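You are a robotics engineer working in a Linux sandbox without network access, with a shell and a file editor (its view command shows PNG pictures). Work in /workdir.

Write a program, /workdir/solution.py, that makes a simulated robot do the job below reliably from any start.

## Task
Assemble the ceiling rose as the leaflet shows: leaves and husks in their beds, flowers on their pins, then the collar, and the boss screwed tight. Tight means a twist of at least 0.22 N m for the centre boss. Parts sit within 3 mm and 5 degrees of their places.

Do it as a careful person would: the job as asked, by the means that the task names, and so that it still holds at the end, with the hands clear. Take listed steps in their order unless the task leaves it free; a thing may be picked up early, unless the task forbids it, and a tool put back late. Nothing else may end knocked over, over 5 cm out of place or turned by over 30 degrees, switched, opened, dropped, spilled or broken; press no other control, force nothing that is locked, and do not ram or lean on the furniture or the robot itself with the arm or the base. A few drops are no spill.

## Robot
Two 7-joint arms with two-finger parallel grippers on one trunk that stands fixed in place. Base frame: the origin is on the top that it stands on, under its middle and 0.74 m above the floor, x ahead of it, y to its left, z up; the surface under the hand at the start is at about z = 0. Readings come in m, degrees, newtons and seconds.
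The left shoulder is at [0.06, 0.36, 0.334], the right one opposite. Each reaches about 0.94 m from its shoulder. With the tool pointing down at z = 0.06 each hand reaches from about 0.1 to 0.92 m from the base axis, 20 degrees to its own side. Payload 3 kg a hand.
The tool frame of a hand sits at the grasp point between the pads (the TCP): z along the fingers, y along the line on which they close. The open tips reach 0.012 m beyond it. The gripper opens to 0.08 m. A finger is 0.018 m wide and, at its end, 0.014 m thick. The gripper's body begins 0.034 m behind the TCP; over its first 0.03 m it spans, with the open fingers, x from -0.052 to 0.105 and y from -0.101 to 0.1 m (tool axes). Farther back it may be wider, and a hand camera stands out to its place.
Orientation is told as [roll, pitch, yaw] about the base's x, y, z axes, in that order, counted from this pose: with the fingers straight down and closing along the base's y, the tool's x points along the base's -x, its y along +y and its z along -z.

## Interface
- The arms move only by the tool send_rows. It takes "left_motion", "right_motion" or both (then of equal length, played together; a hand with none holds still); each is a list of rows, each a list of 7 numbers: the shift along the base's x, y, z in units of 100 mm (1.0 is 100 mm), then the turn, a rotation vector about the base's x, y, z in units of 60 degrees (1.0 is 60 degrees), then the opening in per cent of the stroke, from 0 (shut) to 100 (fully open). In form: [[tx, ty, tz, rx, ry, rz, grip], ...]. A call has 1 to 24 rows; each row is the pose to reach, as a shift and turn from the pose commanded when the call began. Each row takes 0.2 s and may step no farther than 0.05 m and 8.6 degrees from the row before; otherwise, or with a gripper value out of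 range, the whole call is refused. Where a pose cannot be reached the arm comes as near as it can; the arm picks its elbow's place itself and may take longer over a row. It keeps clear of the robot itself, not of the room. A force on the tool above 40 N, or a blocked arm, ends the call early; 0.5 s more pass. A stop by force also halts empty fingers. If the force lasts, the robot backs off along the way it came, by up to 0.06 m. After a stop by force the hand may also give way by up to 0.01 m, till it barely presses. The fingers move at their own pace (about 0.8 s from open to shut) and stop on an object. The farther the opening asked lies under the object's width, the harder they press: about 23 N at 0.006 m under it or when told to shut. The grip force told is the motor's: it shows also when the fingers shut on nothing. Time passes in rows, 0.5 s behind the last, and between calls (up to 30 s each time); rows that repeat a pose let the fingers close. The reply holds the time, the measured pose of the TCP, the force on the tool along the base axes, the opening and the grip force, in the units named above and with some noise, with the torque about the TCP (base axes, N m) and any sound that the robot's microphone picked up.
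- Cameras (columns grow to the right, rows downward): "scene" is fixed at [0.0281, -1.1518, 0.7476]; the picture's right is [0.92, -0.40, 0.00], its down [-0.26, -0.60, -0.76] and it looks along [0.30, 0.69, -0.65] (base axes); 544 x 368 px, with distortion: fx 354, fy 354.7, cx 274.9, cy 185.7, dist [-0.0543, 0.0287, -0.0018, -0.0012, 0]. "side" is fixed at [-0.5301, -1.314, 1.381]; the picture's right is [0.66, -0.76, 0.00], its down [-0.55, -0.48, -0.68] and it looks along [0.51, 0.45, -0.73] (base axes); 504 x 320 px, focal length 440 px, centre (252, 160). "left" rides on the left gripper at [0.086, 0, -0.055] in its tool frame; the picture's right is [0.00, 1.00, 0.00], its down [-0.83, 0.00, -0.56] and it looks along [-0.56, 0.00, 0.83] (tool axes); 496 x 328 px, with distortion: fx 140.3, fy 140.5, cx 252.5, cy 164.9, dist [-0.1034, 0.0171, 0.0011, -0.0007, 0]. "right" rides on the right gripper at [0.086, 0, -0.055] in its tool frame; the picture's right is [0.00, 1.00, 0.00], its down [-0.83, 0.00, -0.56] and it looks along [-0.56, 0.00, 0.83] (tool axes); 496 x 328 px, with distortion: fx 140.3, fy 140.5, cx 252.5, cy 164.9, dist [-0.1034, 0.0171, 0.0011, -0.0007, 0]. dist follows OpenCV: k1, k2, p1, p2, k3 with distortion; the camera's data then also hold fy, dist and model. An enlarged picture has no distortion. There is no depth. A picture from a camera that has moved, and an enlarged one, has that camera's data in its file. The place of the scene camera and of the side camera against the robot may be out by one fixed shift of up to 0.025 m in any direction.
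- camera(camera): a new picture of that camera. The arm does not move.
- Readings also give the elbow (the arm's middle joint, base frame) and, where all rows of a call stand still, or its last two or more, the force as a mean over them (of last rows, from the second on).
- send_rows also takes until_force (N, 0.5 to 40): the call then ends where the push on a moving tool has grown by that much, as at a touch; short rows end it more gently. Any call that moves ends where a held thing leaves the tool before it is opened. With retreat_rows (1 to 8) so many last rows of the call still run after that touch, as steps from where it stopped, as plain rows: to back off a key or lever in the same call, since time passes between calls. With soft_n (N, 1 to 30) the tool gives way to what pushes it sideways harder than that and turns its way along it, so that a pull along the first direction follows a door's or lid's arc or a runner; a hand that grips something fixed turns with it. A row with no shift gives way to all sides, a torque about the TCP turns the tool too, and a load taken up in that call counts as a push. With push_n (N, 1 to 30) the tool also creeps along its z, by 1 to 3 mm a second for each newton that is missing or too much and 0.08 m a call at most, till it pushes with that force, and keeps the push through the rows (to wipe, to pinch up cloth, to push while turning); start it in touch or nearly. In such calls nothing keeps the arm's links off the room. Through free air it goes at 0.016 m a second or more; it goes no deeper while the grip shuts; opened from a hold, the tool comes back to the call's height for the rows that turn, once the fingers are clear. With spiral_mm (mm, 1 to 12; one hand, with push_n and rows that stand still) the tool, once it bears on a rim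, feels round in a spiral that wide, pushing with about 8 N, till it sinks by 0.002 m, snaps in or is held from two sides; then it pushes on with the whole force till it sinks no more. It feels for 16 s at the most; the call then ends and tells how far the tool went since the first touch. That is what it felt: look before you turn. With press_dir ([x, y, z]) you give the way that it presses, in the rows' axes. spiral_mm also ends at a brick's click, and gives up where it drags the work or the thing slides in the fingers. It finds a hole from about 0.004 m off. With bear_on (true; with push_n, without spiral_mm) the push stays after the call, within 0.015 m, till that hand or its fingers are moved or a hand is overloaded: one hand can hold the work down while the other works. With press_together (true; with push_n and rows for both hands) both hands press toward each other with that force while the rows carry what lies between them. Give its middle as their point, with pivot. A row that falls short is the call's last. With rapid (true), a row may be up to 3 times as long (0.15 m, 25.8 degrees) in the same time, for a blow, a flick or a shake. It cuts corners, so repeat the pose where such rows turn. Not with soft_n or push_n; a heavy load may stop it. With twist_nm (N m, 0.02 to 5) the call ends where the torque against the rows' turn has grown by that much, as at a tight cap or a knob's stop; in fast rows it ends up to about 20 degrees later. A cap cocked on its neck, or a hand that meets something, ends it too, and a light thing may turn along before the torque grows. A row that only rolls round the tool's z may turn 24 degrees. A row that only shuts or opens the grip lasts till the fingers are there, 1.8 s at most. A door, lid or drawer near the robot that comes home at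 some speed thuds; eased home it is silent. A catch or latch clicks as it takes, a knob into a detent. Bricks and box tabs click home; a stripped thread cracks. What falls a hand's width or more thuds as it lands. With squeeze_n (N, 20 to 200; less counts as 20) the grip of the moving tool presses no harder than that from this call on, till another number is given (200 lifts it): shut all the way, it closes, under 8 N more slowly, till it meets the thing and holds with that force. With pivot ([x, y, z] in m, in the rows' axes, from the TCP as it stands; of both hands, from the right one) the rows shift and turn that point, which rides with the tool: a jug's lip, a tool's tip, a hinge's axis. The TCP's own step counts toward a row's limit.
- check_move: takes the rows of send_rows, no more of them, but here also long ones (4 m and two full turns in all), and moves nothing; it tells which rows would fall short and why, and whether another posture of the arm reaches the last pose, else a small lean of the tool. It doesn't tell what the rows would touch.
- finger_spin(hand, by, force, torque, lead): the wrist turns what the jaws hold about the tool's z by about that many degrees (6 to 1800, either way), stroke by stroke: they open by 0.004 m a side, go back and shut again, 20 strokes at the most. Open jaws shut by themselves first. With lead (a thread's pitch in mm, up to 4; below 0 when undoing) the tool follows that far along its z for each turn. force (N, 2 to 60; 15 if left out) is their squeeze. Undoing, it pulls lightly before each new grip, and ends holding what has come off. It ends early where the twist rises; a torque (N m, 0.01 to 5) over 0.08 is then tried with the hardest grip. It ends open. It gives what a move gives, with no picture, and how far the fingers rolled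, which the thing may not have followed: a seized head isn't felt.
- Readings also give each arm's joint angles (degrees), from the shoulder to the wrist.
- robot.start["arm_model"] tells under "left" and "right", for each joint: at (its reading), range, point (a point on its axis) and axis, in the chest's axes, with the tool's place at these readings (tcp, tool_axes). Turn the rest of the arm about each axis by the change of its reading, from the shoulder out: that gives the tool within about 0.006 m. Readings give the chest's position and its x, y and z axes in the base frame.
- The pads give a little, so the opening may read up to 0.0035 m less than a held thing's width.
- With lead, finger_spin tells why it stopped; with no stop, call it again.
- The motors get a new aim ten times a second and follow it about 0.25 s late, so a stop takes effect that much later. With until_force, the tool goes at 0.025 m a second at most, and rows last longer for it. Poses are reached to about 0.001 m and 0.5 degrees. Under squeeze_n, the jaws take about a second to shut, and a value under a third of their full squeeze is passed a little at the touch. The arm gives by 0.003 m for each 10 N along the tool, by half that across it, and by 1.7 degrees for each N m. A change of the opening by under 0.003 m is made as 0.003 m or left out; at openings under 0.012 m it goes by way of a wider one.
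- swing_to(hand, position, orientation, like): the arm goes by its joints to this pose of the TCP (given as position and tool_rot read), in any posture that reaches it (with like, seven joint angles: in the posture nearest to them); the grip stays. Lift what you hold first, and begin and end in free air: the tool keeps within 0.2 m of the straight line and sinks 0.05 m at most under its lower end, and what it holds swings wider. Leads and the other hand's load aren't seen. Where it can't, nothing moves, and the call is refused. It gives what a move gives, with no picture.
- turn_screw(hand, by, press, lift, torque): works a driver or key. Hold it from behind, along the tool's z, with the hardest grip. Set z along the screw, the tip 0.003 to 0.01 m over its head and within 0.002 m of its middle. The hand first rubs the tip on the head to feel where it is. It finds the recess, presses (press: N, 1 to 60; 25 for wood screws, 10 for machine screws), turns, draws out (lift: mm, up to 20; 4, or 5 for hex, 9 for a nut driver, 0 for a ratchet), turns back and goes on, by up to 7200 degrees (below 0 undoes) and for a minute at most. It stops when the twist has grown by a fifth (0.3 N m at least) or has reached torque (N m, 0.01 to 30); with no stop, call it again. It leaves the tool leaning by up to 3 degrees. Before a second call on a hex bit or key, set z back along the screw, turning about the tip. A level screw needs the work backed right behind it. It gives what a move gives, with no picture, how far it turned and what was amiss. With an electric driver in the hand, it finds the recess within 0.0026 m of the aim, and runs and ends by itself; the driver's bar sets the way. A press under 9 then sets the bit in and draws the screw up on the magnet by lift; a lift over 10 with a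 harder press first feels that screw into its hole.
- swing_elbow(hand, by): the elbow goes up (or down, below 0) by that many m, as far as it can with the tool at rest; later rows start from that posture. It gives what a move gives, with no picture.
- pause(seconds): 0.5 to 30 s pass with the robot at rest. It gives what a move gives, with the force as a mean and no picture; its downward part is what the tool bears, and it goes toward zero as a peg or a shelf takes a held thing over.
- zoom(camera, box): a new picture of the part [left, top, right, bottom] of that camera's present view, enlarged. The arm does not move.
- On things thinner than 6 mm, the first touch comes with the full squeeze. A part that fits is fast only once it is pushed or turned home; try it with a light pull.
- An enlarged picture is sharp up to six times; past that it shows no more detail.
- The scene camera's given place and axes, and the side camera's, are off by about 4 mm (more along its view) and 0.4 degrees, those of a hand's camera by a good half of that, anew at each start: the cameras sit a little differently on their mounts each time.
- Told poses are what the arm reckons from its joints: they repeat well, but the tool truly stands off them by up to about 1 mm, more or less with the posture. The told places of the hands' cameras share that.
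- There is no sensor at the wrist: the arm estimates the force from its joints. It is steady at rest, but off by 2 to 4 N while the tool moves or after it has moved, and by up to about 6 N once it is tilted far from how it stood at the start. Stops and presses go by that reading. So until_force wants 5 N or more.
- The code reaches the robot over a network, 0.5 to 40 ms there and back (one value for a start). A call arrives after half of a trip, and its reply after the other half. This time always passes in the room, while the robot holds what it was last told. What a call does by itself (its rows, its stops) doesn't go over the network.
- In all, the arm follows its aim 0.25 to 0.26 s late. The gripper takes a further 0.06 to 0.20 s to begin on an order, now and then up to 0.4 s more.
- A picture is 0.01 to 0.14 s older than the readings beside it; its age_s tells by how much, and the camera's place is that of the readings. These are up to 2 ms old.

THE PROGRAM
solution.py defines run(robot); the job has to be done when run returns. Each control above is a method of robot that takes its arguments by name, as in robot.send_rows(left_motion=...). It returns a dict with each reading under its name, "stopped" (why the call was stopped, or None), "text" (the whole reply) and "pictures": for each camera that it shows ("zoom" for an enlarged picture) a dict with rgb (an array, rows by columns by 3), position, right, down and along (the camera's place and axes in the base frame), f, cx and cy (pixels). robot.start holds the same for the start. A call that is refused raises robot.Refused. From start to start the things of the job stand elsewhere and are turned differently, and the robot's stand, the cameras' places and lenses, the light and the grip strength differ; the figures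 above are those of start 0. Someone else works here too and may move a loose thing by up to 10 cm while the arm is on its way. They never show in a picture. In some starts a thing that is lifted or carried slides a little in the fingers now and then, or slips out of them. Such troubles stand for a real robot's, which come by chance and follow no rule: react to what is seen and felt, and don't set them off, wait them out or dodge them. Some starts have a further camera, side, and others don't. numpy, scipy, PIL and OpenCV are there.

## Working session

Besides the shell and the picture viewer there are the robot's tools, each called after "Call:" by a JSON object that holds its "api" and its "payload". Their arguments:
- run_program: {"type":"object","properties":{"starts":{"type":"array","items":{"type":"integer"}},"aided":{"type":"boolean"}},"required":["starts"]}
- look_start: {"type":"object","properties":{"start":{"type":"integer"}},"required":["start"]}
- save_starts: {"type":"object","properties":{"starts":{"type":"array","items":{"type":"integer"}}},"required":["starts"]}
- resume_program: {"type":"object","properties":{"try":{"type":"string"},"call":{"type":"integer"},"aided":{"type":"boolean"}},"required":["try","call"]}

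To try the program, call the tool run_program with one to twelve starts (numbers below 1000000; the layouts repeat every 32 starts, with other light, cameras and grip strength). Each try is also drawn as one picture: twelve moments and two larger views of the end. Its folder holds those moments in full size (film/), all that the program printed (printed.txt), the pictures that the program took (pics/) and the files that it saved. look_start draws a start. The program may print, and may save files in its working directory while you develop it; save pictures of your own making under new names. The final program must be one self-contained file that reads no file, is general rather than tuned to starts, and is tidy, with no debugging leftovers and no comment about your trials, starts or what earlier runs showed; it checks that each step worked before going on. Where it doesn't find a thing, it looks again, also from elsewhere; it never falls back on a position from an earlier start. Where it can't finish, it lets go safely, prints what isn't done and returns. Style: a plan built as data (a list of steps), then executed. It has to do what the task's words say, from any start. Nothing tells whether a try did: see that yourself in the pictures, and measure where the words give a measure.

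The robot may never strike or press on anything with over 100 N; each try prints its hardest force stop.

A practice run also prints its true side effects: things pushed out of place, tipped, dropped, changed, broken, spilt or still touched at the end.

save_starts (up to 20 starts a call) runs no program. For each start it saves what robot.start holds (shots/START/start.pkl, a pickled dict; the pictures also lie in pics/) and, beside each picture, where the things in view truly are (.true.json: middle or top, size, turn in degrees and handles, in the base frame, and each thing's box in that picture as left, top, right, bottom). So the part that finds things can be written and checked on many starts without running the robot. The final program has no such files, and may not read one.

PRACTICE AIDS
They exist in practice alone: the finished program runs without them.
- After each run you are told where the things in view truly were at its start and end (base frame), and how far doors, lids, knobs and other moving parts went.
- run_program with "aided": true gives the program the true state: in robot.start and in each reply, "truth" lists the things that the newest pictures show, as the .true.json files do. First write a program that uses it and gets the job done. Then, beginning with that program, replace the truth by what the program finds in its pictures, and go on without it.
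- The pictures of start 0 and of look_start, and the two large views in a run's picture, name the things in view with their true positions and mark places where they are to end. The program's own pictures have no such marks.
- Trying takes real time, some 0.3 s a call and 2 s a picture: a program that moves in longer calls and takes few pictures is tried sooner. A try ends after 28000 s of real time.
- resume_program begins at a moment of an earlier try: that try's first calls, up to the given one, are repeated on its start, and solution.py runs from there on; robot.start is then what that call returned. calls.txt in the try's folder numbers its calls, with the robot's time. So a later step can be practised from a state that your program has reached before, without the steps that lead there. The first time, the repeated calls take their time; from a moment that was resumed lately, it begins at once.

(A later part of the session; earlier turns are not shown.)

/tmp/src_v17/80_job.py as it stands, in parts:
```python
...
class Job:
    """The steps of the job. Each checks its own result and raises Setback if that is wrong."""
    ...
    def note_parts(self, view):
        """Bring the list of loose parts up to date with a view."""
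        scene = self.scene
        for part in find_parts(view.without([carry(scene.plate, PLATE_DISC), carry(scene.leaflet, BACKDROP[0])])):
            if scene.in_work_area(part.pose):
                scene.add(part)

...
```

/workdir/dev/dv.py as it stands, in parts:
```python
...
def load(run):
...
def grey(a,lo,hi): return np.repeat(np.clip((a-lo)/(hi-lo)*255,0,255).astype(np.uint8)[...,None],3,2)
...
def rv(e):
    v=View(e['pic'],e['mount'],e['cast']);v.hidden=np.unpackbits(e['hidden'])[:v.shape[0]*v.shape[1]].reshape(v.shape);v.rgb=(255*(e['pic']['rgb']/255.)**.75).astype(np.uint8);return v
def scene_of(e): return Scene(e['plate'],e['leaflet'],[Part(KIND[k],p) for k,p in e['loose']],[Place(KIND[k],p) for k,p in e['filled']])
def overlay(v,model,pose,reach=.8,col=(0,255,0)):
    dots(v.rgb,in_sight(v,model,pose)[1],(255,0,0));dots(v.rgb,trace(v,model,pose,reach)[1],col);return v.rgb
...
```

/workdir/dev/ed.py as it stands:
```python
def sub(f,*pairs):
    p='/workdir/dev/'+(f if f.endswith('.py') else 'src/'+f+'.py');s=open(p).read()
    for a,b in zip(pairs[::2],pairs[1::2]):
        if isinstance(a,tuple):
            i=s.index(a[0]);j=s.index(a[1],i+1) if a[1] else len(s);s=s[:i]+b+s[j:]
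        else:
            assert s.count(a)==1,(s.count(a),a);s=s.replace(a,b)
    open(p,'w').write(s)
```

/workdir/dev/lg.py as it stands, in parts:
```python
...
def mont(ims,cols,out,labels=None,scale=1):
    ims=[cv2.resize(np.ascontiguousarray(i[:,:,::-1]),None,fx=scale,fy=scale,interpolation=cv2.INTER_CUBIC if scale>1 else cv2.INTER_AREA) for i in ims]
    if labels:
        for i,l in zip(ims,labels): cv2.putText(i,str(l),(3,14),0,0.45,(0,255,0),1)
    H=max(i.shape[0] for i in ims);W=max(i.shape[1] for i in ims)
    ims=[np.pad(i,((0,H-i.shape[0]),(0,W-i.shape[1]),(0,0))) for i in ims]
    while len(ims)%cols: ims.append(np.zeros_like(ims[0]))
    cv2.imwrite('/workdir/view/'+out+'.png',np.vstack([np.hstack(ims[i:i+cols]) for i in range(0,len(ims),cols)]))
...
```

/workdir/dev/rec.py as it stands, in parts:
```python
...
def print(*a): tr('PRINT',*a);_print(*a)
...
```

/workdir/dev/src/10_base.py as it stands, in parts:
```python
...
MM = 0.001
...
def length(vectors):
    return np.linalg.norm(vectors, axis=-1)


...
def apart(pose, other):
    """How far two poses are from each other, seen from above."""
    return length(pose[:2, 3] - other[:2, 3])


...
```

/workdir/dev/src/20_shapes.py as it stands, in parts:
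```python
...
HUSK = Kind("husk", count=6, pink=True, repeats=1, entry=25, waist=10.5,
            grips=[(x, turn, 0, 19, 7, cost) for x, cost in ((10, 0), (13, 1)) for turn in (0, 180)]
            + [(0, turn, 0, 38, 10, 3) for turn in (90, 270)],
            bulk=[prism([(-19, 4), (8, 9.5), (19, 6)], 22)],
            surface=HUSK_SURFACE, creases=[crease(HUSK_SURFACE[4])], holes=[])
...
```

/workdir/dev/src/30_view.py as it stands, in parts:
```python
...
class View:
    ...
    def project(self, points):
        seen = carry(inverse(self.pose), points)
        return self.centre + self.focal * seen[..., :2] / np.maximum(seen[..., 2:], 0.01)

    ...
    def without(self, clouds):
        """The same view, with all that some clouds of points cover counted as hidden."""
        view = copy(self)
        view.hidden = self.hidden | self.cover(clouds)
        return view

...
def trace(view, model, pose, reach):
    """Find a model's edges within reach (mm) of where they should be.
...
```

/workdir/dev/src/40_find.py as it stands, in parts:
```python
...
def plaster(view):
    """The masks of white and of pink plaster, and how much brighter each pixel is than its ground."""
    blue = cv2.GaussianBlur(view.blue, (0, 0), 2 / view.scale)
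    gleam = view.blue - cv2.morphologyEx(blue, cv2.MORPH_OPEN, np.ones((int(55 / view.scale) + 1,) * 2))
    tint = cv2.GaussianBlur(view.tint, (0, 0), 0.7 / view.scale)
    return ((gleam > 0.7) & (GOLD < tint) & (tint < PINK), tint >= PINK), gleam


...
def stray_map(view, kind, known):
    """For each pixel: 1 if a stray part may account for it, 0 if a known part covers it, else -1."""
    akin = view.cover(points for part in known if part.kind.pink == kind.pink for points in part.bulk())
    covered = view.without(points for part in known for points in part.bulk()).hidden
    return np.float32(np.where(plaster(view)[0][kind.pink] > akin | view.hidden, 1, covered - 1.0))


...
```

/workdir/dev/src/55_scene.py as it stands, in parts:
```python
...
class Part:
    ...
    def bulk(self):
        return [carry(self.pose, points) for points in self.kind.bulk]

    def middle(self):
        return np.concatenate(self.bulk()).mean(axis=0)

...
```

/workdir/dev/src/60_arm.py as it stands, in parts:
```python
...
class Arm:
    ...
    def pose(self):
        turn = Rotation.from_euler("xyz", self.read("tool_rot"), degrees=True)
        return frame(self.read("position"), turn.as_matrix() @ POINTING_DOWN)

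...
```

```bash
cd /workdir/dev; cat prod.py t19.py t20.py t22.py exp10.py smoke.py mock.py plantest.py
```

```text
import glob,sys
for _f in sorted(glob.glob('/workdir/dev/src/*.py')): exec(compile(open(_f).read(),_f,'exec'))
np.set_printoptions(suppress=True,precision=2,linewidth=170)
# survey detections and relief statistics
from dv import *
np.set_printoptions(precision=0)
for run in sys.argv[1:]:
    L=load(run);S=[e for e in L if 'look_over' in e['tag']][:8];job=Job.__new__(Job);job.scene=sc=scene_of(S[0]);n=0
    for e in S: job.note_parts(rv(e))
    out={k:[] for k in KINDS[:3]};o2={k:[] for k in KINDS[:3]};w=[]
    for e,n in zip(L,L[1:]):
        if e['tag'].startswith('note_part'):
            v=rv(e);c=e['points'].mean(0);p=min(scene_of(e).loose,key=lambda p:length(p.pose[:3,3]-c));P=find_again(v,p);w.append(np.median(v.tint))
            if P is not None and p.kind in out: out[p.kind].append(relief(v,p.kind,P))
        if e['tag'].startswith('seat') and not e['load']:
            v=rv(e);s2=scene_of(e);p=s2.due(s2.filled[-1]);P=find_again(v,p)
            if P is not None and p.kind in out: o2[p.kind].append(relief(v,p.kind,P))
    print(run,[sum(p.kind is k for p in sc.loose) for k in KINDS],'wood',np.array([min(w),max(w)])*100 if w else '',*[f'{k.name} {np.sort(np.array(x)*1000)[[0,len(x)//2]].round()}' for o in (out,o2) for k,x in o.items() if x])
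from dv import *
import time
np.set_printoptions(precision=0)
ims=[];lab=[]
for s in sys.argv[2:]:
    L=load(f'018_start{s}');I=[i for i,e in enumerate(L) if 'look_over' in e['tag']][-8:];job=Job.__new__(Job);job.scene=sc=scene_of(L[I[0]]);tried=[]
    for i in I: job.note_parts(rv(L[i]))
    close=L[I[-1]+1:];TT={(t['name'],tuple(np.round(t['centre'],2))):t for e in L[I[0]:] for t in e['truth']}
    for e in [x for x in close if np.ptp(x['points'][:,0])>.3][:1]+[L[i] for i in I]:
        known=lambda:sc.loose+[sc.due(p) for p in sc.filled]
        v=rv(e).without([carry(sc.leaflet,BACKDROP[0])]+[c for p in known() for c in p.bulk()])
        for b,pink in plaster_patches(v,.02):
            spot=np.r_[b.mean(0),.02]
            if not (sc.in_work_area(frame(spot)) and 0<spot[0]<.73) or any(length(spot-t)<.025 for t in tried) or clearance(np.r_[spot,0][None],ROBOT_STAND)<.003: continue
            tried.append(spot)
            C=sorted([x for x in close if length(x['points'].mean(0)[:2]-spot[:2])<np.ptp(x['points'][:,0])/2-.02],key=lambda x:length(x['points'].mean(0)[:2]-spot[:2]))[:3]
            if len(C)<2: print(s,spot/MM,pink,'no views',np.array(cv2.minAreaRect(b/MM)[1]));continue
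            V=[rv(x).without([carry(sc.leaflet,BACKDROP[0])]) for x in C];t=time.time()
            R=sorted([find_stray(V,k,spot,known()) for k in KINDS if k.pink==pink],key=lambda r:-r[1]);p=R[0][0];mid=carry(p.pose,(0,0,p.kind.waist*MM))
            tt=[(np.array(x['centre'])/MM,x.get('tilt')) for x in TT.values() if length(np.array(x['centre'])-mid)<.02]
            print(s,len(V),[(q.kind.name,round(float(m),2)) for q,m in R],mid/MM,round(tilt(p.pose)),'low',round(carry(p.pose,p.kind.surface)[...,2].min()/MM,1),tt,np.array([relief(x,p.kind,p.pose) for x in V])*1000,f'{(time.time()-t)/len(R):.0f}s',flush=True)
            if R[0][1]>.4: sc.add(p)
            for x in V[:2]:
                overlay(x,partial(part_edges,p.kind),p.pose);u=np.clip(x.project(mid).astype(int),0,(496,324));ims.append(np.pad(x.rgb,((90,90),(90,90),(0,0)))[u[1]:u[1]+180,u[0]:u[0]+180]);lab.append(f'{s} {p.kind.name} {tilt(p.pose):.0f} {R[0][1]:.2f}')
mont(ims,8,sys.argv[1],lab)
from dv import *
ims=[];lab=[]
for s,i in ((19,77),(19,78),(13,66),(13,67),(19,83),(22,64),(22,81),(13,68),(20,65)):
    e=load(f'018_start{s}')[i];v=rv(e);(w,p),g=plaster(v);im=v.rgb.copy()
    for m,c in ((w,(0,255,0)),(p,(255,0,0))): cv2.drawContours(im,cv2.findContours(np.uint8(m),cv2.RETR_LIST,cv2.CHAIN_APPROX_NONE)[0],-1,c,1)
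    ims.append(im);lab.append(f'{s}:{i} {np.median(v.tint):.2f}')
mont(ims,3,'a',lab)
def _run(robot):
    job=Job(robot);plan=make_plan();rng=np.random.default_rng(int(robot.start['left_position'][0]*1e4))
    for st in plan[:7]+[plan[i] for i in (7,8,13,19)]: carry_out(job,st)
    sc=job.scene;seen={}
    for part in list(sc.loose):
        n=seen[part.kind]=seen.get(part.kind,0)+1
        if n>4: continue
        try:
            pl=Planner(sc,part,[]);onp=n==1 and part.kind in (LEAF,HUSK,FLOWER)
            goals=[frame(sc.plate[:3,3]+rot(2,b)@(.08,0,.06),rot(2,t)) for b in [rng.uniform(0,360)] for t in rng.uniform(0,360,4)] if onp else [part.pose]
            m=pl.move(job.arms,part,goals)
            if not m or m.cost>9 or (not onp and (part.pose[1,3]<sc.plate[1,3]-.5 or part.pose[0,3]<.1)): seen[part.kind]-=1;continue
            job.pick(m);arm=m.arm
            if onp: job.hover(arm,pl.reach(arm,m.goal@m.grasp.pose,m.grasp.width))
            P=arm.pose;so=sc.solids()
            for _ in range(30):
                T=nudged(P,np.r_[0,0,0,rng.uniform(-35,35),rng.choice([-1,1])*rng.uniform(30,80 if part.kind is LEAF else 65),0])
                q=np.array([arm.read('joint angles')]);ok=True
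                for t in between(P,T,np.linspace(.1,1,10)):
                    q,r=follow(arm.side,q,t);ok&=r[0] and joint_room(q[0])>3 and np.min(arm.room(q,so))>.02 and clearance(carry_balls(t,np.r_[HAND_BALLS,arm.load.skin()]),so+ROBOT_STAND)>.015
                if ok and arm.can_glide(T): arm.glide(T);break
            tr('drop',part.kind.name,arm.held().pose[:3,3]/MM,round(tilt(arm.held().pose)))
            arm.load=None;arm.set_fingers(.08);arm.glide(P)
        except (Setback,Lost) as e: print(e)
    pat=[];idf=identify
    def idw(v,b,p):
        r=idf(v,b,p)
        if not r and sc.in_work_area(frame((*b.mean(0),0))) and all(length(b.mean(0)-o)>.04 for o in pat): pat.append(b.mean(0))
        return r
    globals()['identify']=idw;sc.loose=[];job.survey();globals()['identify']=idf
    tr('patches',np.array(pat)/MM)
    for p in pat[:14]: list(islice(job.views_of(np.r_[p,0],85),2))
    list(job.views_of(sc.plate[:3,3],166))
    for b in range(0,360,60): list(islice(job.views_of(sc.plate[:3,3]+rot(2,b)@(.09,0,.02),85),1))
    job.clear_hands()
# runs the built solution.py on the mock
import sys,os;sys.path.insert(0,'/workdir/dev');os.chdir('/tmp')
import mock,prod
exec(compile(open('/workdir/solution.py').read(),'solution.py','exec'),prod.__dict__)
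import plantest,dv
for m in (mock,plantest,dv):
    for k in ('LEAF','HUSK','FLOWER','COLLAR','BOSS','KINDS','Part','Scene'): setattr(m,k,getattr(prod,k))
dv.KIND.update({k.name:k for k in prod.KINDS})
mock.trial('014_start15',1)
# mock.py SEED RUN... : the job's logic on a kinematic stand-in for the robot, with an oracle for the pictures
import prod,time,traceback
from plantest import *
class Refused(Exception): pass
class Mock:
    Refused=Refused
    def __init__(s,sc,rng,drop=0):
        s.sc=sc;s.rng=rng;s.drop=drop;s.q={'left':np.array([31.2,25.1,4.8,90.6,-2.3,64.5,36.6]),'right':np.array([-18.4,-20.3,0.5,138.7,0.2,61.5,-18.])}
        s.gap={k:.08 for k in SIDES};s.held={k:None for k in SIDES};s.t=0;s.n=0;s.notes=[]
        s.start=s.reply();s.start['pictures']={k:dict(f=140.3,cx=252,cy=165,rgb=np.zeros((328,496,3),np.uint8)) for k in SIDES}
    def pose(s,k): return link_poses(k,s.q[k])[6]
    def reply(s,stopped=None):
        r=dict(stopped=stopped,text='',time_s=s.t);s.n+=1
        for k in SIDES:
            P=s.pose(k);r.update({k+'_position':P[:3,3],k+'_tool_rot':Rotation.from_matrix(P[:3,:3]@POINTING_DOWN).as_euler('xyz',degrees=True),k+'_finger_gap':s.gap[k],k+'_joint angles':s.q[k],k+'_force':np.zeros(3),k+'_gripper_force':0})
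        return r
    def rest(s,p):
        on=apart(p.pose,s.sc.plate)
        return 0 if on>.156 else .0215 if on>.01 else .0415 if p.kind is COLLAR else .0765
    def settle(s,p):
        p.pose=frame((*p.pose[:2,3],min(s.rest(p),max(p.pose[2,3],0)+.002) if p.kind is BOSS else s.rest(p)),rot(2,heading(p.pose[:,0])))
    def moved(s,k,what):
        P=s.pose(k)
        if s.held[k]:
            p,off=s.held[k];p.pose=P@off
            if p.pose[2,3]>.05 and s.rng.random()<s.drop and apart(p.pose,s.sc.plate)>.21 and all(apart(p.pose,o.pose)>.06 for o in s.sc.loose if o is not p) and p.pose[0,3]<.48:
                s.held[k]=None;s.gap[k]=0;s.settle(p);return 'the held thing left the tool'
    def hit(s,k,Q,what):
        so=s.sc.solids(without=s.held[k] and s.held[k][0])+ROBOT_STAND;L=link_poses(k,np.array(Q))
        g=clearance(np.concatenate([arm_balls(L,range(2,7)),carry_balls(L[6],np.r_[HAND_BALLS,finger_balls(s.gap[k])])],axis=1),so).min()
        if g<-.0015: s.notes.append(f'HIT {what} {k} {g/MM:.0f} at {(L[6][-1,:3,3]/MM).round()}')
    def check_move(s,**k): return dict(text='ok')
    def send_rows(s,left_motion=None,right_motion=None,**o):
        k='left' if left_motion else 'right';R=np.array(left_motion or right_motion);P=s.pose(k);Q=[]
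        d=np.diff(np.r_[np.zeros((1,7)),R],axis=0)
        assert len(R)<=24 and length(d[:,:3]).max()<=.5 and length(d[:,3:6]).max()*60<=8.6 and 0<=R[-1,6]<=100,R
        for r in R:
            T=frame(P[:3,3]+r[:3]/10,Rotation.from_rotvec(r[3:6]*60,degrees=True).as_matrix()@P[:3,:3]);s.q[k]=follow(k,[s.q[k]],T)[0][0];Q.append(s.q[k]);s.t+=.2
            if joint_room(s.q[k])<-3: s.notes.append('LIMIT')
            st=s.moved(k,'rows')
            if st: return s.reply(st)
        s.hit(k,Q,'rows');g=R[-1,6]*.0008;P=s.pose(k);s.t+=.5
        if s.held[k] and g>s.gap[k]: s.settle(s.held[k][0]);s.held[k]=None
        if g==0 and not s.held[k] and s.gap[k]>0:
            for p in s.sc.loose:
                if length(p.middle()-P[:3,3])<.038:
                    pv=frame(carry(p.pose,(p.kind.grips[0][0]*MM,0,0)));a=(heading(P[:,1])-heading(p.pose[:,1])+45)%90-45 if p.kind.repeats==1 else 0
                    p.pose=spun(pv,a)@inverse(pv)@p.pose;y=carry(inverse(P)@p.pose,p.kind.bulk[-1 if p.kind is COLLAR else 0])[:,1]
                    p.pose=frame(-P[:3,1]*(y.max()+y.min())/2)@p.pose;s.gap[k]=np.ptp(y)-.001;s.held[k]=(p,inverse(P)@p.pose);break
        if not s.held[k]: s.gap[k]=g
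        return s.reply()
    def swing_to(s,hand,like,**o):
        Q=np.linspace(s.q[hand],like,20);s.t+=3;s.hit(hand,Q,'swing')
        for q in Q:
            s.q[hand]=q;st=s.moved(hand,'swing')
            if st: return s.reply(st)
        return s.reply()
    def finger_spin(s,hand,**o):
        b=[p for p in s.sc.loose if p.kind is BOSS][0];b.pose[2,3]=.0675;s.gap[hand]=.055;return s.reply('the twist at the wrist rose to the torque asked for')
    def zoom(s,camera,box):
        C=s.pose(camera)@CAMERA;z=62/(box[2]-box[0])
        return dict(text='',pictures=dict(zoom=dict(position=C[:3,3],right=C[:3,0],down=C[:3,1],along=C[:3,2],f=140.3*z,cx=(252-box[0])*z,cy=(165-box[1])*z,rgb=np.zeros((41,62,3),np.uint8))))
def trial(run_,seed):
    rng=np.random.default_rng(seed);sc=real(run_);R=Mock(sc,rng,.01*(seed>0));noisy=lambda P:nudged(P,np.r_[rng.normal(0,.3,2),0,0,0,rng.normal(0,.1)])
    sees=lambda v,p:sample(v.hidden,v.project(p.middle()),1)<.5
    prod.spot_plate=lambda v:sc.plate[:3,3].copy();prod.find_plate=lambda *a,**k:noisy(sc.plate);prod.find_leaflet=lambda *a:sc.leaflet
    prod.true_mount=lambda v,p:(np.zeros(6),p) if len(v)>=3 else 1/0
    prod.find_parts=lambda v,*a,**k:[Part(p.kind,noisy(p.pose)) for p in sc.loose if sees(v,p) and p.pose[2,3]<.002]
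    prod.find_again=lambda v,q,*a,**k:next((noisy(p.pose) for p in sc.loose if p.kind is q.kind and apart(p.pose,q.pose)<.008),None)
    prod.find_in_hand=lambda v,tool,ld,gap:nearest(alike([h for h in R.held.values() if h][0][1],ld.kind),ld.pose)
    prod.boss_height=lambda v,p:[p for p in sc.loose if p.kind is BOSS][0].pose[2,3]/MM
    prod.print=lambda *a:R.notes.append(' '.join(map(str,a))[:90]);t=time.time()
    try: prod.run(R)
    except Exception: R.notes.append(traceback.format_exc()[-700:])
    print(run_,f'{R.t:.0f}s sim {R.n} calls {time.time()-t:.0f}s cpu',list(dict.fromkeys(R.notes)),flush=True)
if __name__=='__main__':
    for r in sys.argv[2:]: trial(r,int(sys.argv[1]))
import os,time
from dv import *
def places(): return [s.details[0] for s in make_plan() if s.action is Job.fit_part]
KN={'long plaster leaf':LEAF,'small plaster husk':HUSK,'plaster flower':FLOWER}
def real(run):
    if run.isdigit():
        os.chdir('/workdir');from l2 import things
        T=things(int(run));sc=Scene();P=lambda t:frame((*t['centre'][:2],0),rot(2,t['yaw']))
        sc.plate=P([t for t in T if 'backplate' in t['name']][0]);sc.loose=[Part(KN[t['name']],P(t)) for t in T if t['name'] in KN]
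        sc.leaflet=frame((.522,sc.plate[1,3]+.04,0));return sc
    f=f'/workdir/runs/{run}/scene.pkl'
    if not os.path.exists(f):
        L=[e for e in load(run) if 'look_over' in e['tag']][:8];job=Job.__new__(Job);job.scene=sc=scene_of(L[0])
        for e in L: job.note_parts(rv(e))
        pickle.dump(dict(plate=sc.plate,leaflet=sc.leaflet,loose=[(p.kind.name,p.pose) for p in sc.loose],filled=[]),open(f,'wb'))
    return scene_of(pickle.load(open(f,'rb')))
pitch=lambda p:f'{np.degrees(np.arcsin(p[2,0])):.0f}'
def mkjob(sc):
    job=Job.__new__(Job);job.scene=sc;job.arms=[Arm(None,s,{}) for s in SIDES];job.mishaps=[];job.survey=lambda:0;return job
def simulate(sc):
    out=[];job=mkjob(sc)
    for pl in places():
        for _ in range(6):
            t=time.time()
            try: m=job.choose(pl)
            except Setback:
                ps=[p for p in sc.loose if p.kind is pl.kind];out+=['NO '+pl.kind.name+str([(p.pose[:2,3]/MM).astype(int) for p in ps])]*bool(ps);ps and sc.forget(ps[0]);break
            p=m.part;at=f'{p.kind.name[0]}{(p.pose[:2,3]/MM).astype(int)}{m.arm.side[0]}';t=f'({time.time()-t:.0f}s)'
            if m.goal[2,3]<MM: p.pose=m.goal;out+=[f"R{at}{pitch(m.grasp.pose)}{step_between(m.grasp.pose,m.grasp.onset).round() if m.grasp.onset is not m.grasp.pose else ''}:{m.cost:.0f}"+t]
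            else:
                sc.forget(p);out+=[f"{at}{pitch(m.grasp.pose)}:{m.cost:.0f}"+t]*int(m.cost>12);break
        sc.filled.append(pl)
    return ' '.join(out)
if __name__=='__main__':
  for s in sys.argv[1:]:
    t=time.time();sc=real(s);print(s,[sum(p.kind is k for p in sc.loose) for k in KINDS],((sc.leaflet-sc.plate)[:2,3]/MM).round(),simulate(sc),f'{time.time()-t:.0f}s',flush=True)
```

```bash
cd /workdir/dev; export OMP_NUM_THREADS=1; python - <<'E'
from ed import sub
sub('40_find','return ((gleam > 0.7) & (GOLD < tint) & (tint < PINK), tint >= PINK), gleam','return ((gleam > 0.7) & (GOLD < tint) & (tint < PINK), (gleam > 0.3) & (tint >= PINK)), gleam')
E
python t22.py
```

```text
(no output)
```

View /workdir/view/a.png

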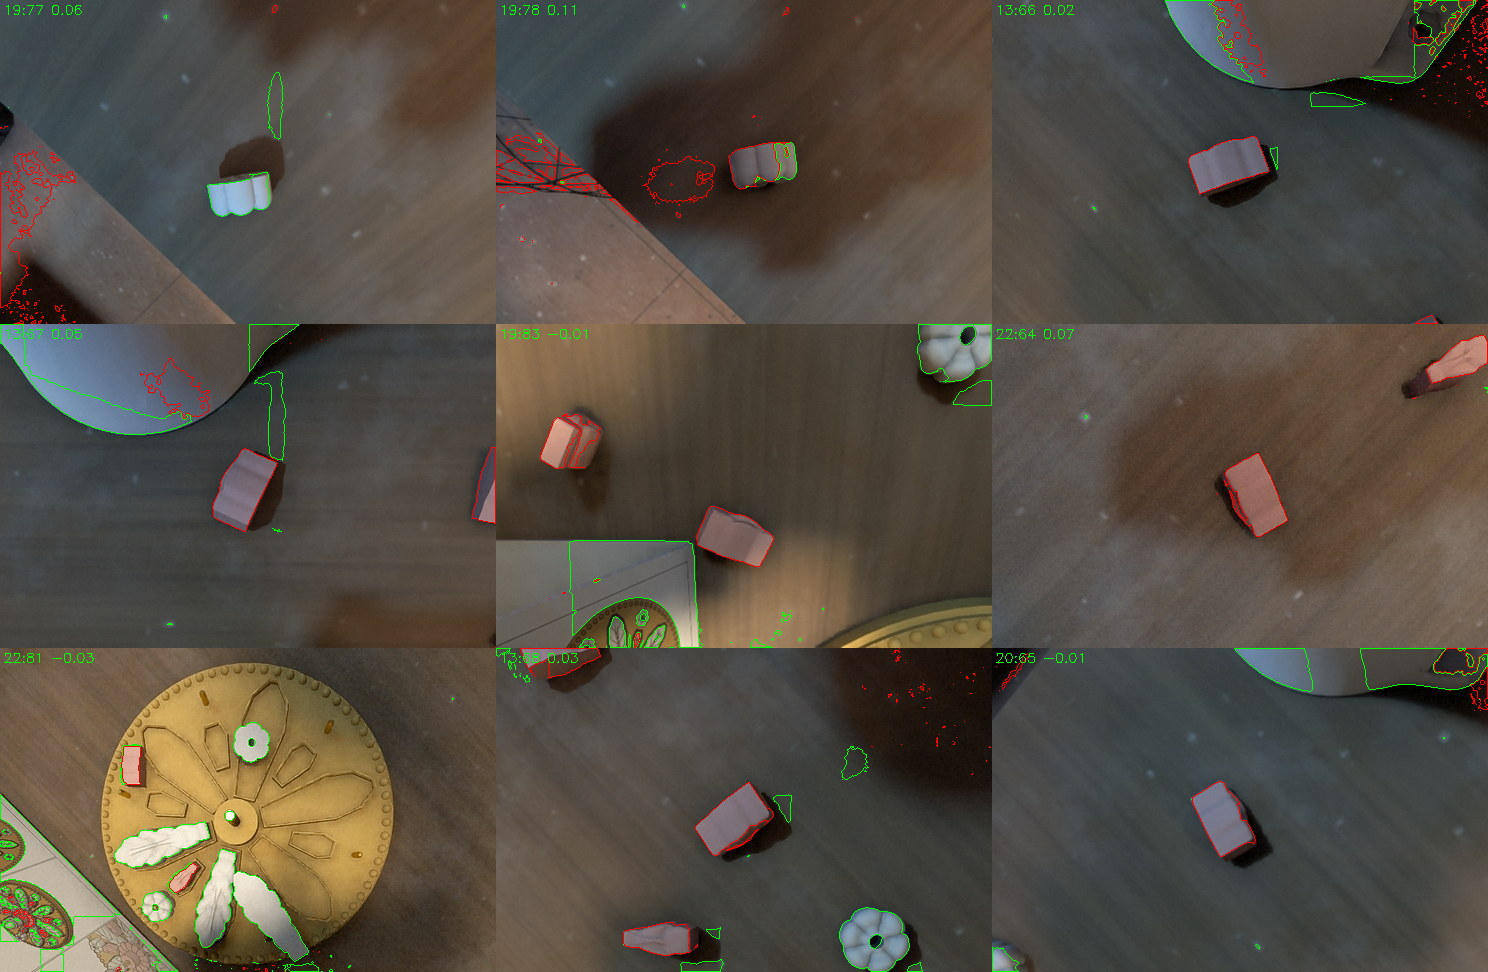

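```bash
cd /workdir/dev; export OMP_NUM_THREADS=1; python - <<'E'
from ed import sub
sub('40_find',('def stray_map','def rough_poses'),'''def stray_map(view, kind, known):
    """For each pixel: up to 1 if a stray part may account for it, 0 if a known part covers it, else -1."""
    masks = plaster(view)[0]
    akin = view.without(points for part in known if part.kind.pink == kind.pink for points in part.bulk()).hidden
    covered = view.without(points for part in known for points in part.bulk()).hidden
    return np.float32(np.select([masks[kind.pink] > akin, covered > 0, masks[not kind.pink]], [1, 0, 0.3], -1))


''')
E
(python t19.py 014_start{1,15,16,3,31,7} 017_start{39,40,44,48,50,57,59,61} 018_start{13,17,19,20,22} > /tmp/t19.txt 2>&1 &); python t20.py a 19 22; cat /tmp/t19.txt
```

```text
19 2 [('flower', 0.76), ('boss', 0.52), ('leaf', 0.35)] [497. -49.  18.] 51 low 0.0 [(array([497., -48.,  16.]), 49)] [112. 109.] 6s
19 2 [('boss', 0.73), ('flower', 0.06), ('leaf', -0.1)] [ 297. -199.   19.] 85 low 0.0 [] [10. inf] 6s
19 3 [('leaf', 0.81), ('boss', -0.01), ('flower', -0.14)] [285. -95.  44.] 15 low 20.8 [] [21. 26. 20.] 9s
19 3 [('husk', 0.69), ('collar', -0.05)] [323. -69.  35.] 59 low 20.2 [(array([323., -66.,  36.]), 90)] [ 35. 125.  48.] 7s
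19 2 [('flower', 0.67), ('boss', 0.18), ('leaf', -1.4)] [ 247. -438.    8.] 0 low 0.0 [] [65. 87.] 6s
19 2 [('flower', 0.72), ('leaf', -0.37), ('boss', -0.38)] [ 147. -583.   17.] 89 low 0.0 [(array([ 147., -584.,   15.]), 90)] [inf 27.] 6s
19 2 [('husk', 0.62), ('collar', -0.62)] [ 236. -429.   18.] 92 low 0.0 [(array([ 227., -422.,   17.]), 92)] [inf inf] 5s
19 2 [('husk', -0.17), ('collar', -0.2)] [ 568. -256.   51.] 118 low 30.9 [] [110.  62.] 5s
19 2 [('husk', 0.4), ('collar', -0.6)] [ 486. -217.   15.] 26 low 0.0 [] [11. 22.] 5s
22 3 [('leaf', 0.76), ('boss', -0.07), ('flower', -0.31)] [390. -15.  35.] 165 low 22.5 [(array([389., -15.,  36.]), 180)] [10.  5.  6.] 6s
22 3 [('flower', 0.15), ('leaf', -0.24), ('boss', -0.39)] [ 387. -128.   39.] 84 low 21.9 [] [inf 11.  5.] 5s
22 3 [('flower', 0.79), ('boss', 0.06), ('leaf', -0.01)] [ 287. -146.   31.] 169 low 20.1 [(array([ 288., -146.,   32.]), 171)] [7. 3. 4.] 6s
22 3 [('husk', 0.59), ('collar', -0.44)] [ 384. -221.   38.] 149 low 23.7 [(array([ 385., -221.,   32.]), 90)] [8. 8. 5.] 6s
22 [ 237. -214.   20.] False no views [ 3. 26.]
22 2 [('husk', 0.38), ('collar', -1.04)] [ 178. -526.   21.] 50 low 0.0 [(array([ 177., -525.,    8.]), 90)] [11. 11.] 5s
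22 2 [('husk', 0.6), ('collar', -0.66)] [ 452. -429.    8.] 90 low 0.0 [] [inf inf] 5s
22 2 [('husk', 0.68), ('collar', -1.19)] [ 385. -428.   19.] 89 low 0.0 [(array([ 384., -428.,   19.]), 90)] [37.  9.] 5s
014_start1 [6, 6, 6, 1, 1] wood 
014_start15 [6, 6, 6, 1, 1] wood 
014_start16 [6, 6, 6, 1, 1] wood 
014_start3 [6, 6, 6, 1, 1] wood 
014_start31 [6, 6, 6, 1, 1] wood 
014_start7 [6, 6, 6, 1, 1] wood 
017_start39 [6, 6, 6, 1, 1] wood [-4.  5.] leaf [20. 26.] husk [20. 25.] flower [57. 65.] leaf [23. 32.] husk [22. 27.] flower [62. 74.]
017_start40 [6, 6, 6, 1, 1] wood [-5.  3.] leaf [17. 26.] husk [15. 19.] flower [59. 70.] leaf [21. 30.] husk [19. 30.] flower [56. 78.]
017_start44 [6, 6, 6, 1, 1] wood [-5.  5.] leaf [18. 26.] husk [15. 25.] flower [57. 71.] leaf [18. 29.] husk [21. 34.] flower [63. 83.]
017_start48 [6, 7, 6, 1, 1] wood [-5.  6.] leaf [24. 28.] husk [15. 18.] flower [56. 63.] leaf [24. 33.] husk [19. 28.] flower [62. 80.]
017_start50 [6, 7, 6, 1, 1] wood [-2. -1.] leaf [21. 25.] leaf [26. 29.]
017_start57 [6, 6, 6, 1, 1] wood [-3.  3.] leaf [23. 25.] husk [13. 22.] flower [59. 70.] leaf [25. 29.] husk [17. 24.] flower [ 76. 104.]
017_start59 [6, 6, 6, 1, 1] wood [-4.  7.] leaf [22. 34.] husk [15. 22.] flower [57. 66.] leaf [25. 31.] husk [20. 29.] flower [55. 99.]
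017_start61 [6, 7, 6, 1, 1] wood [-3.  7.] leaf [17. 30.] husk [14. 21.] flower [47. 72.] leaf [20. 35.] husk [19. 23.] flower [61. 71.]
018_start13 [6, 6, 6, 1, 1] wood [-4.  4.] leaf [20. 32.] husk [24. 26.] flower [66. 70.] leaf [28. 39.] husk [34. 34.] flower [113. 113.]
018_start17 [6, 6, 6, 1, 1] wood [-4.  3.] leaf [19. 31.] husk [16. 26.] flower [65. 72.] leaf [28. 34.] husk [27. 27.] flower [109. 109.]
018_start19 [6, 6, 6, 1, 1] wood [-3.  4.] leaf [16. 26.] husk [16. 20.] flower [56. 82.] leaf [31. 41.] husk [31. 31.]
018_start20 [6, 6, 6, 1, 1] wood [-3.  4.] leaf [22. 23.] husk [17. 22.] flower [58. 79.] leaf [18. 44.] husk [37. 37.] flower [106. 106.]
018_start22 [6, 6, 6, 1, 1] wood [-4.  2.] leaf [20. 26.] husk [18. 23.] flower [82. 95.] leaf [31. 50.] husk [36. 36.] flower [88. 88.]
```

View /workdir/view/a.png

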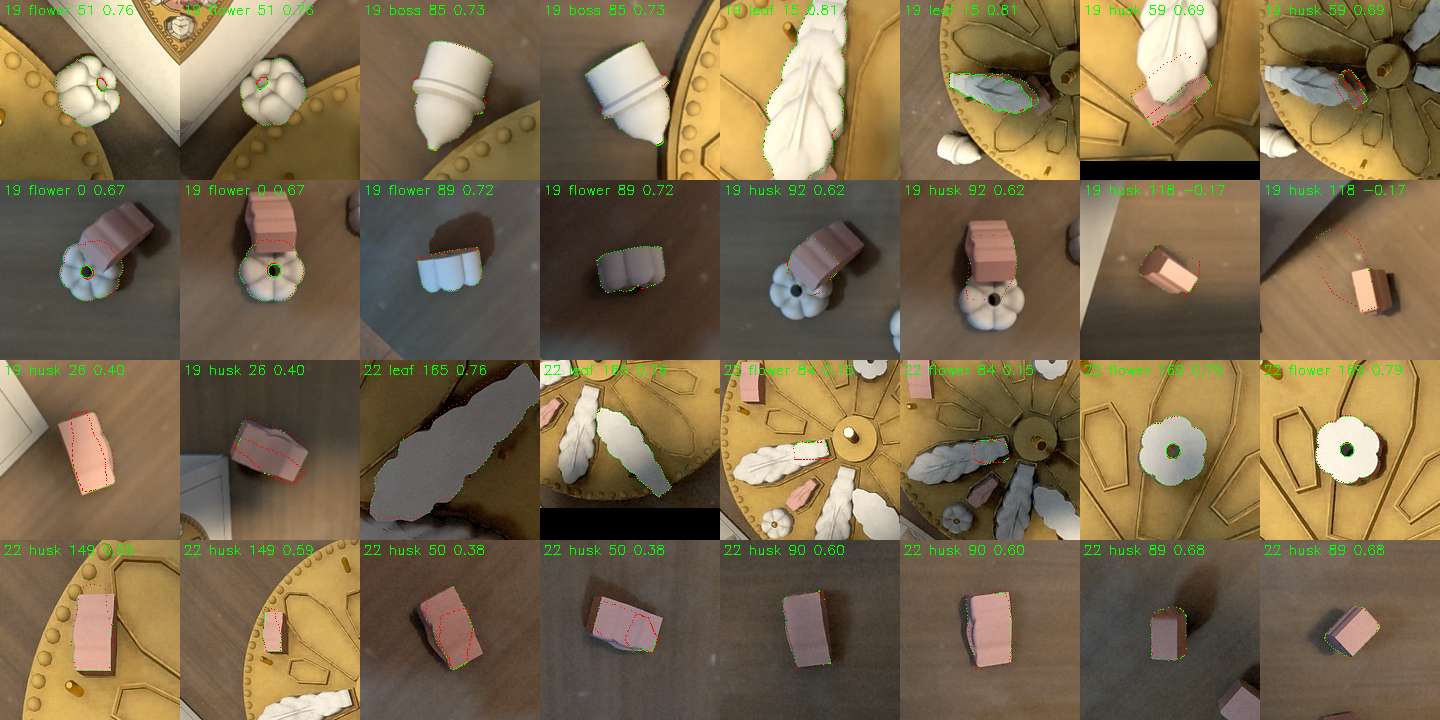

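```bash
cd /workdir/dev; export OMP_NUM_THREADS=1; cat > t23.py <<'E'
# false survey finds
from dv import *
ims=[];lab=[]
for run in sys.argv[1:]:
    L=load(run);I=[i for i,e in enumerate(L) if 'look_over' in e['tag']][:8];ref=scene_of(L[I[-1]+1]);job=Job.__new__(Job)
    for i in I:
        job.scene=sc=scene_of(L[I[0]]);v=rv(L[i]);job.note_parts(v)
        for p in sc.loose:
            if not any(q.kind is p.kind and apart(p.pose,q.pose)<.008 for q in ref.loose):
                (w,pk),g=plaster(v);im=v.rgb.copy()
                for m,c in ((w,(0,255,0)),(pk,(255,0,0))): cv2.drawContours(im,cv2.findContours(np.uint8(m),cv2.RETR_LIST,cv2.CHAIN_APPROX_NONE)[0],-1,c,1)
                cv2.circle(im,tuple(v.project(p.middle()).astype(int)),25,(255,255,0));ims+=[im,overlay(v,partial(part_edges,p.kind),p.pose)];lab+=[f'{run} {i}',f'{p.kind.name} {trace(v,partial(part_edges,p.kind),p.pose,.8)[2]:.2f}'];print(run,i,p.kind.name,p.pose[:3,3]/MM)
mont(ims,2,'b',lab)
E
python t23.py 017_start{48,50,61}
```

```text
017_start48 20 husk [-41.78 -24.76   0.  ]
017_start50 20 husk [-41.98 -24.82   0.  ]
017_start61 20 husk [-20.57 -41.55   0.  ]
```

View /workdir/view/b.png

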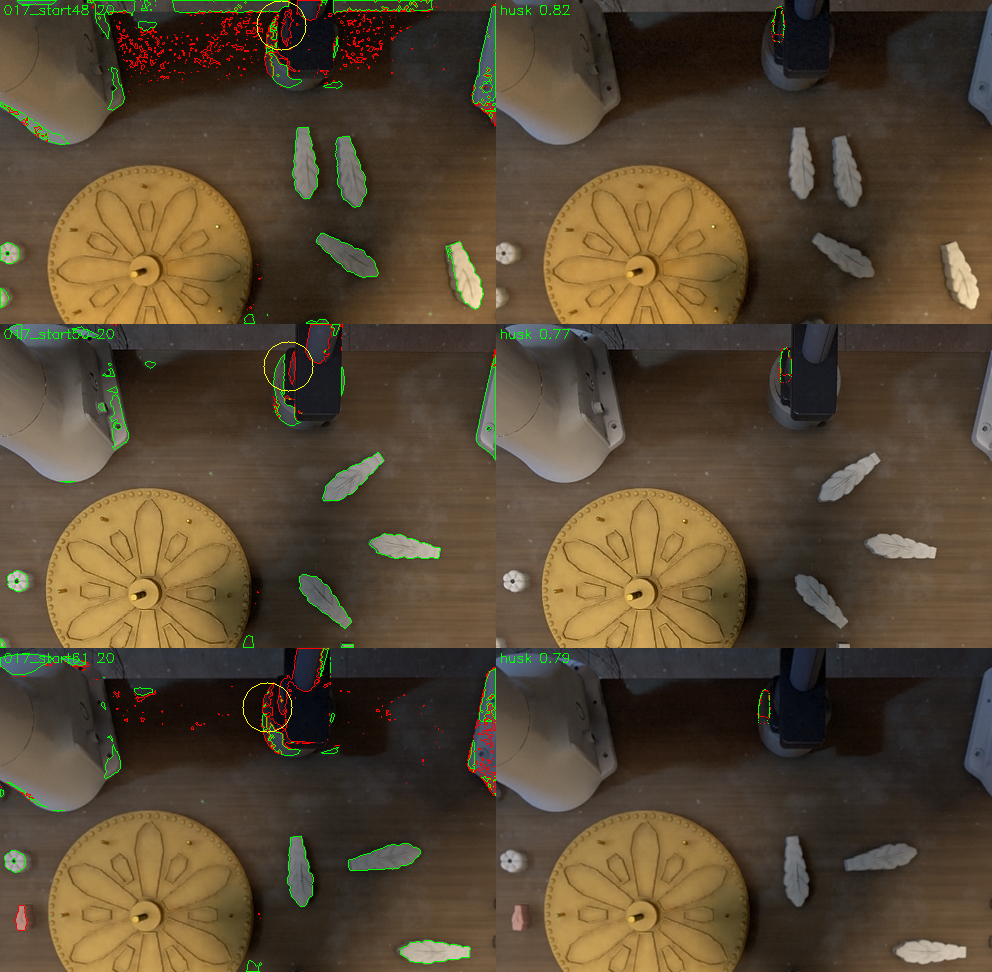

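```bash
cd /workdir/dev; export OMP_NUM_THREADS=1; cat > t24.py <<'E'
# stray maps of given spots
from dv import *
ims=[];lab=[]
for s,x,y,k in ((19,486,-217,HUSK),(19,550,-256,HUSK),(22,384,-221,HUSK),(22,178,-526,HUSK)):
    L=load(f'018_start{s}');I=[i for i,e in enumerate(L) if 'look_over' in e['tag']][-8:];close=L[I[-1]+1:];spot=np.array([x,y,15])*MM
    C=sorted(close,key=lambda x:length(x['points'].mean(0)[:2]-spot[:2]))[:2]
    for e in C:
        v=rv(e);m=stray_map(v,k,[]);u=np.clip(v.project(spot).astype(int),0,(496,324));g=plaster(v)[1]
        for im in (v.rgb,grey(m,-1,1),grey(v.tint,-.3,.4),grey(g,-.5,1.5)): ims.append(np.pad(im,((90,90),(90,90),(0,0)))[u[1]:u[1]+180,u[0]:u[0]+180]);lab.append('')
mont(ims,8,'a',lab)
E
python t24.py
```

```text
(no output)
```

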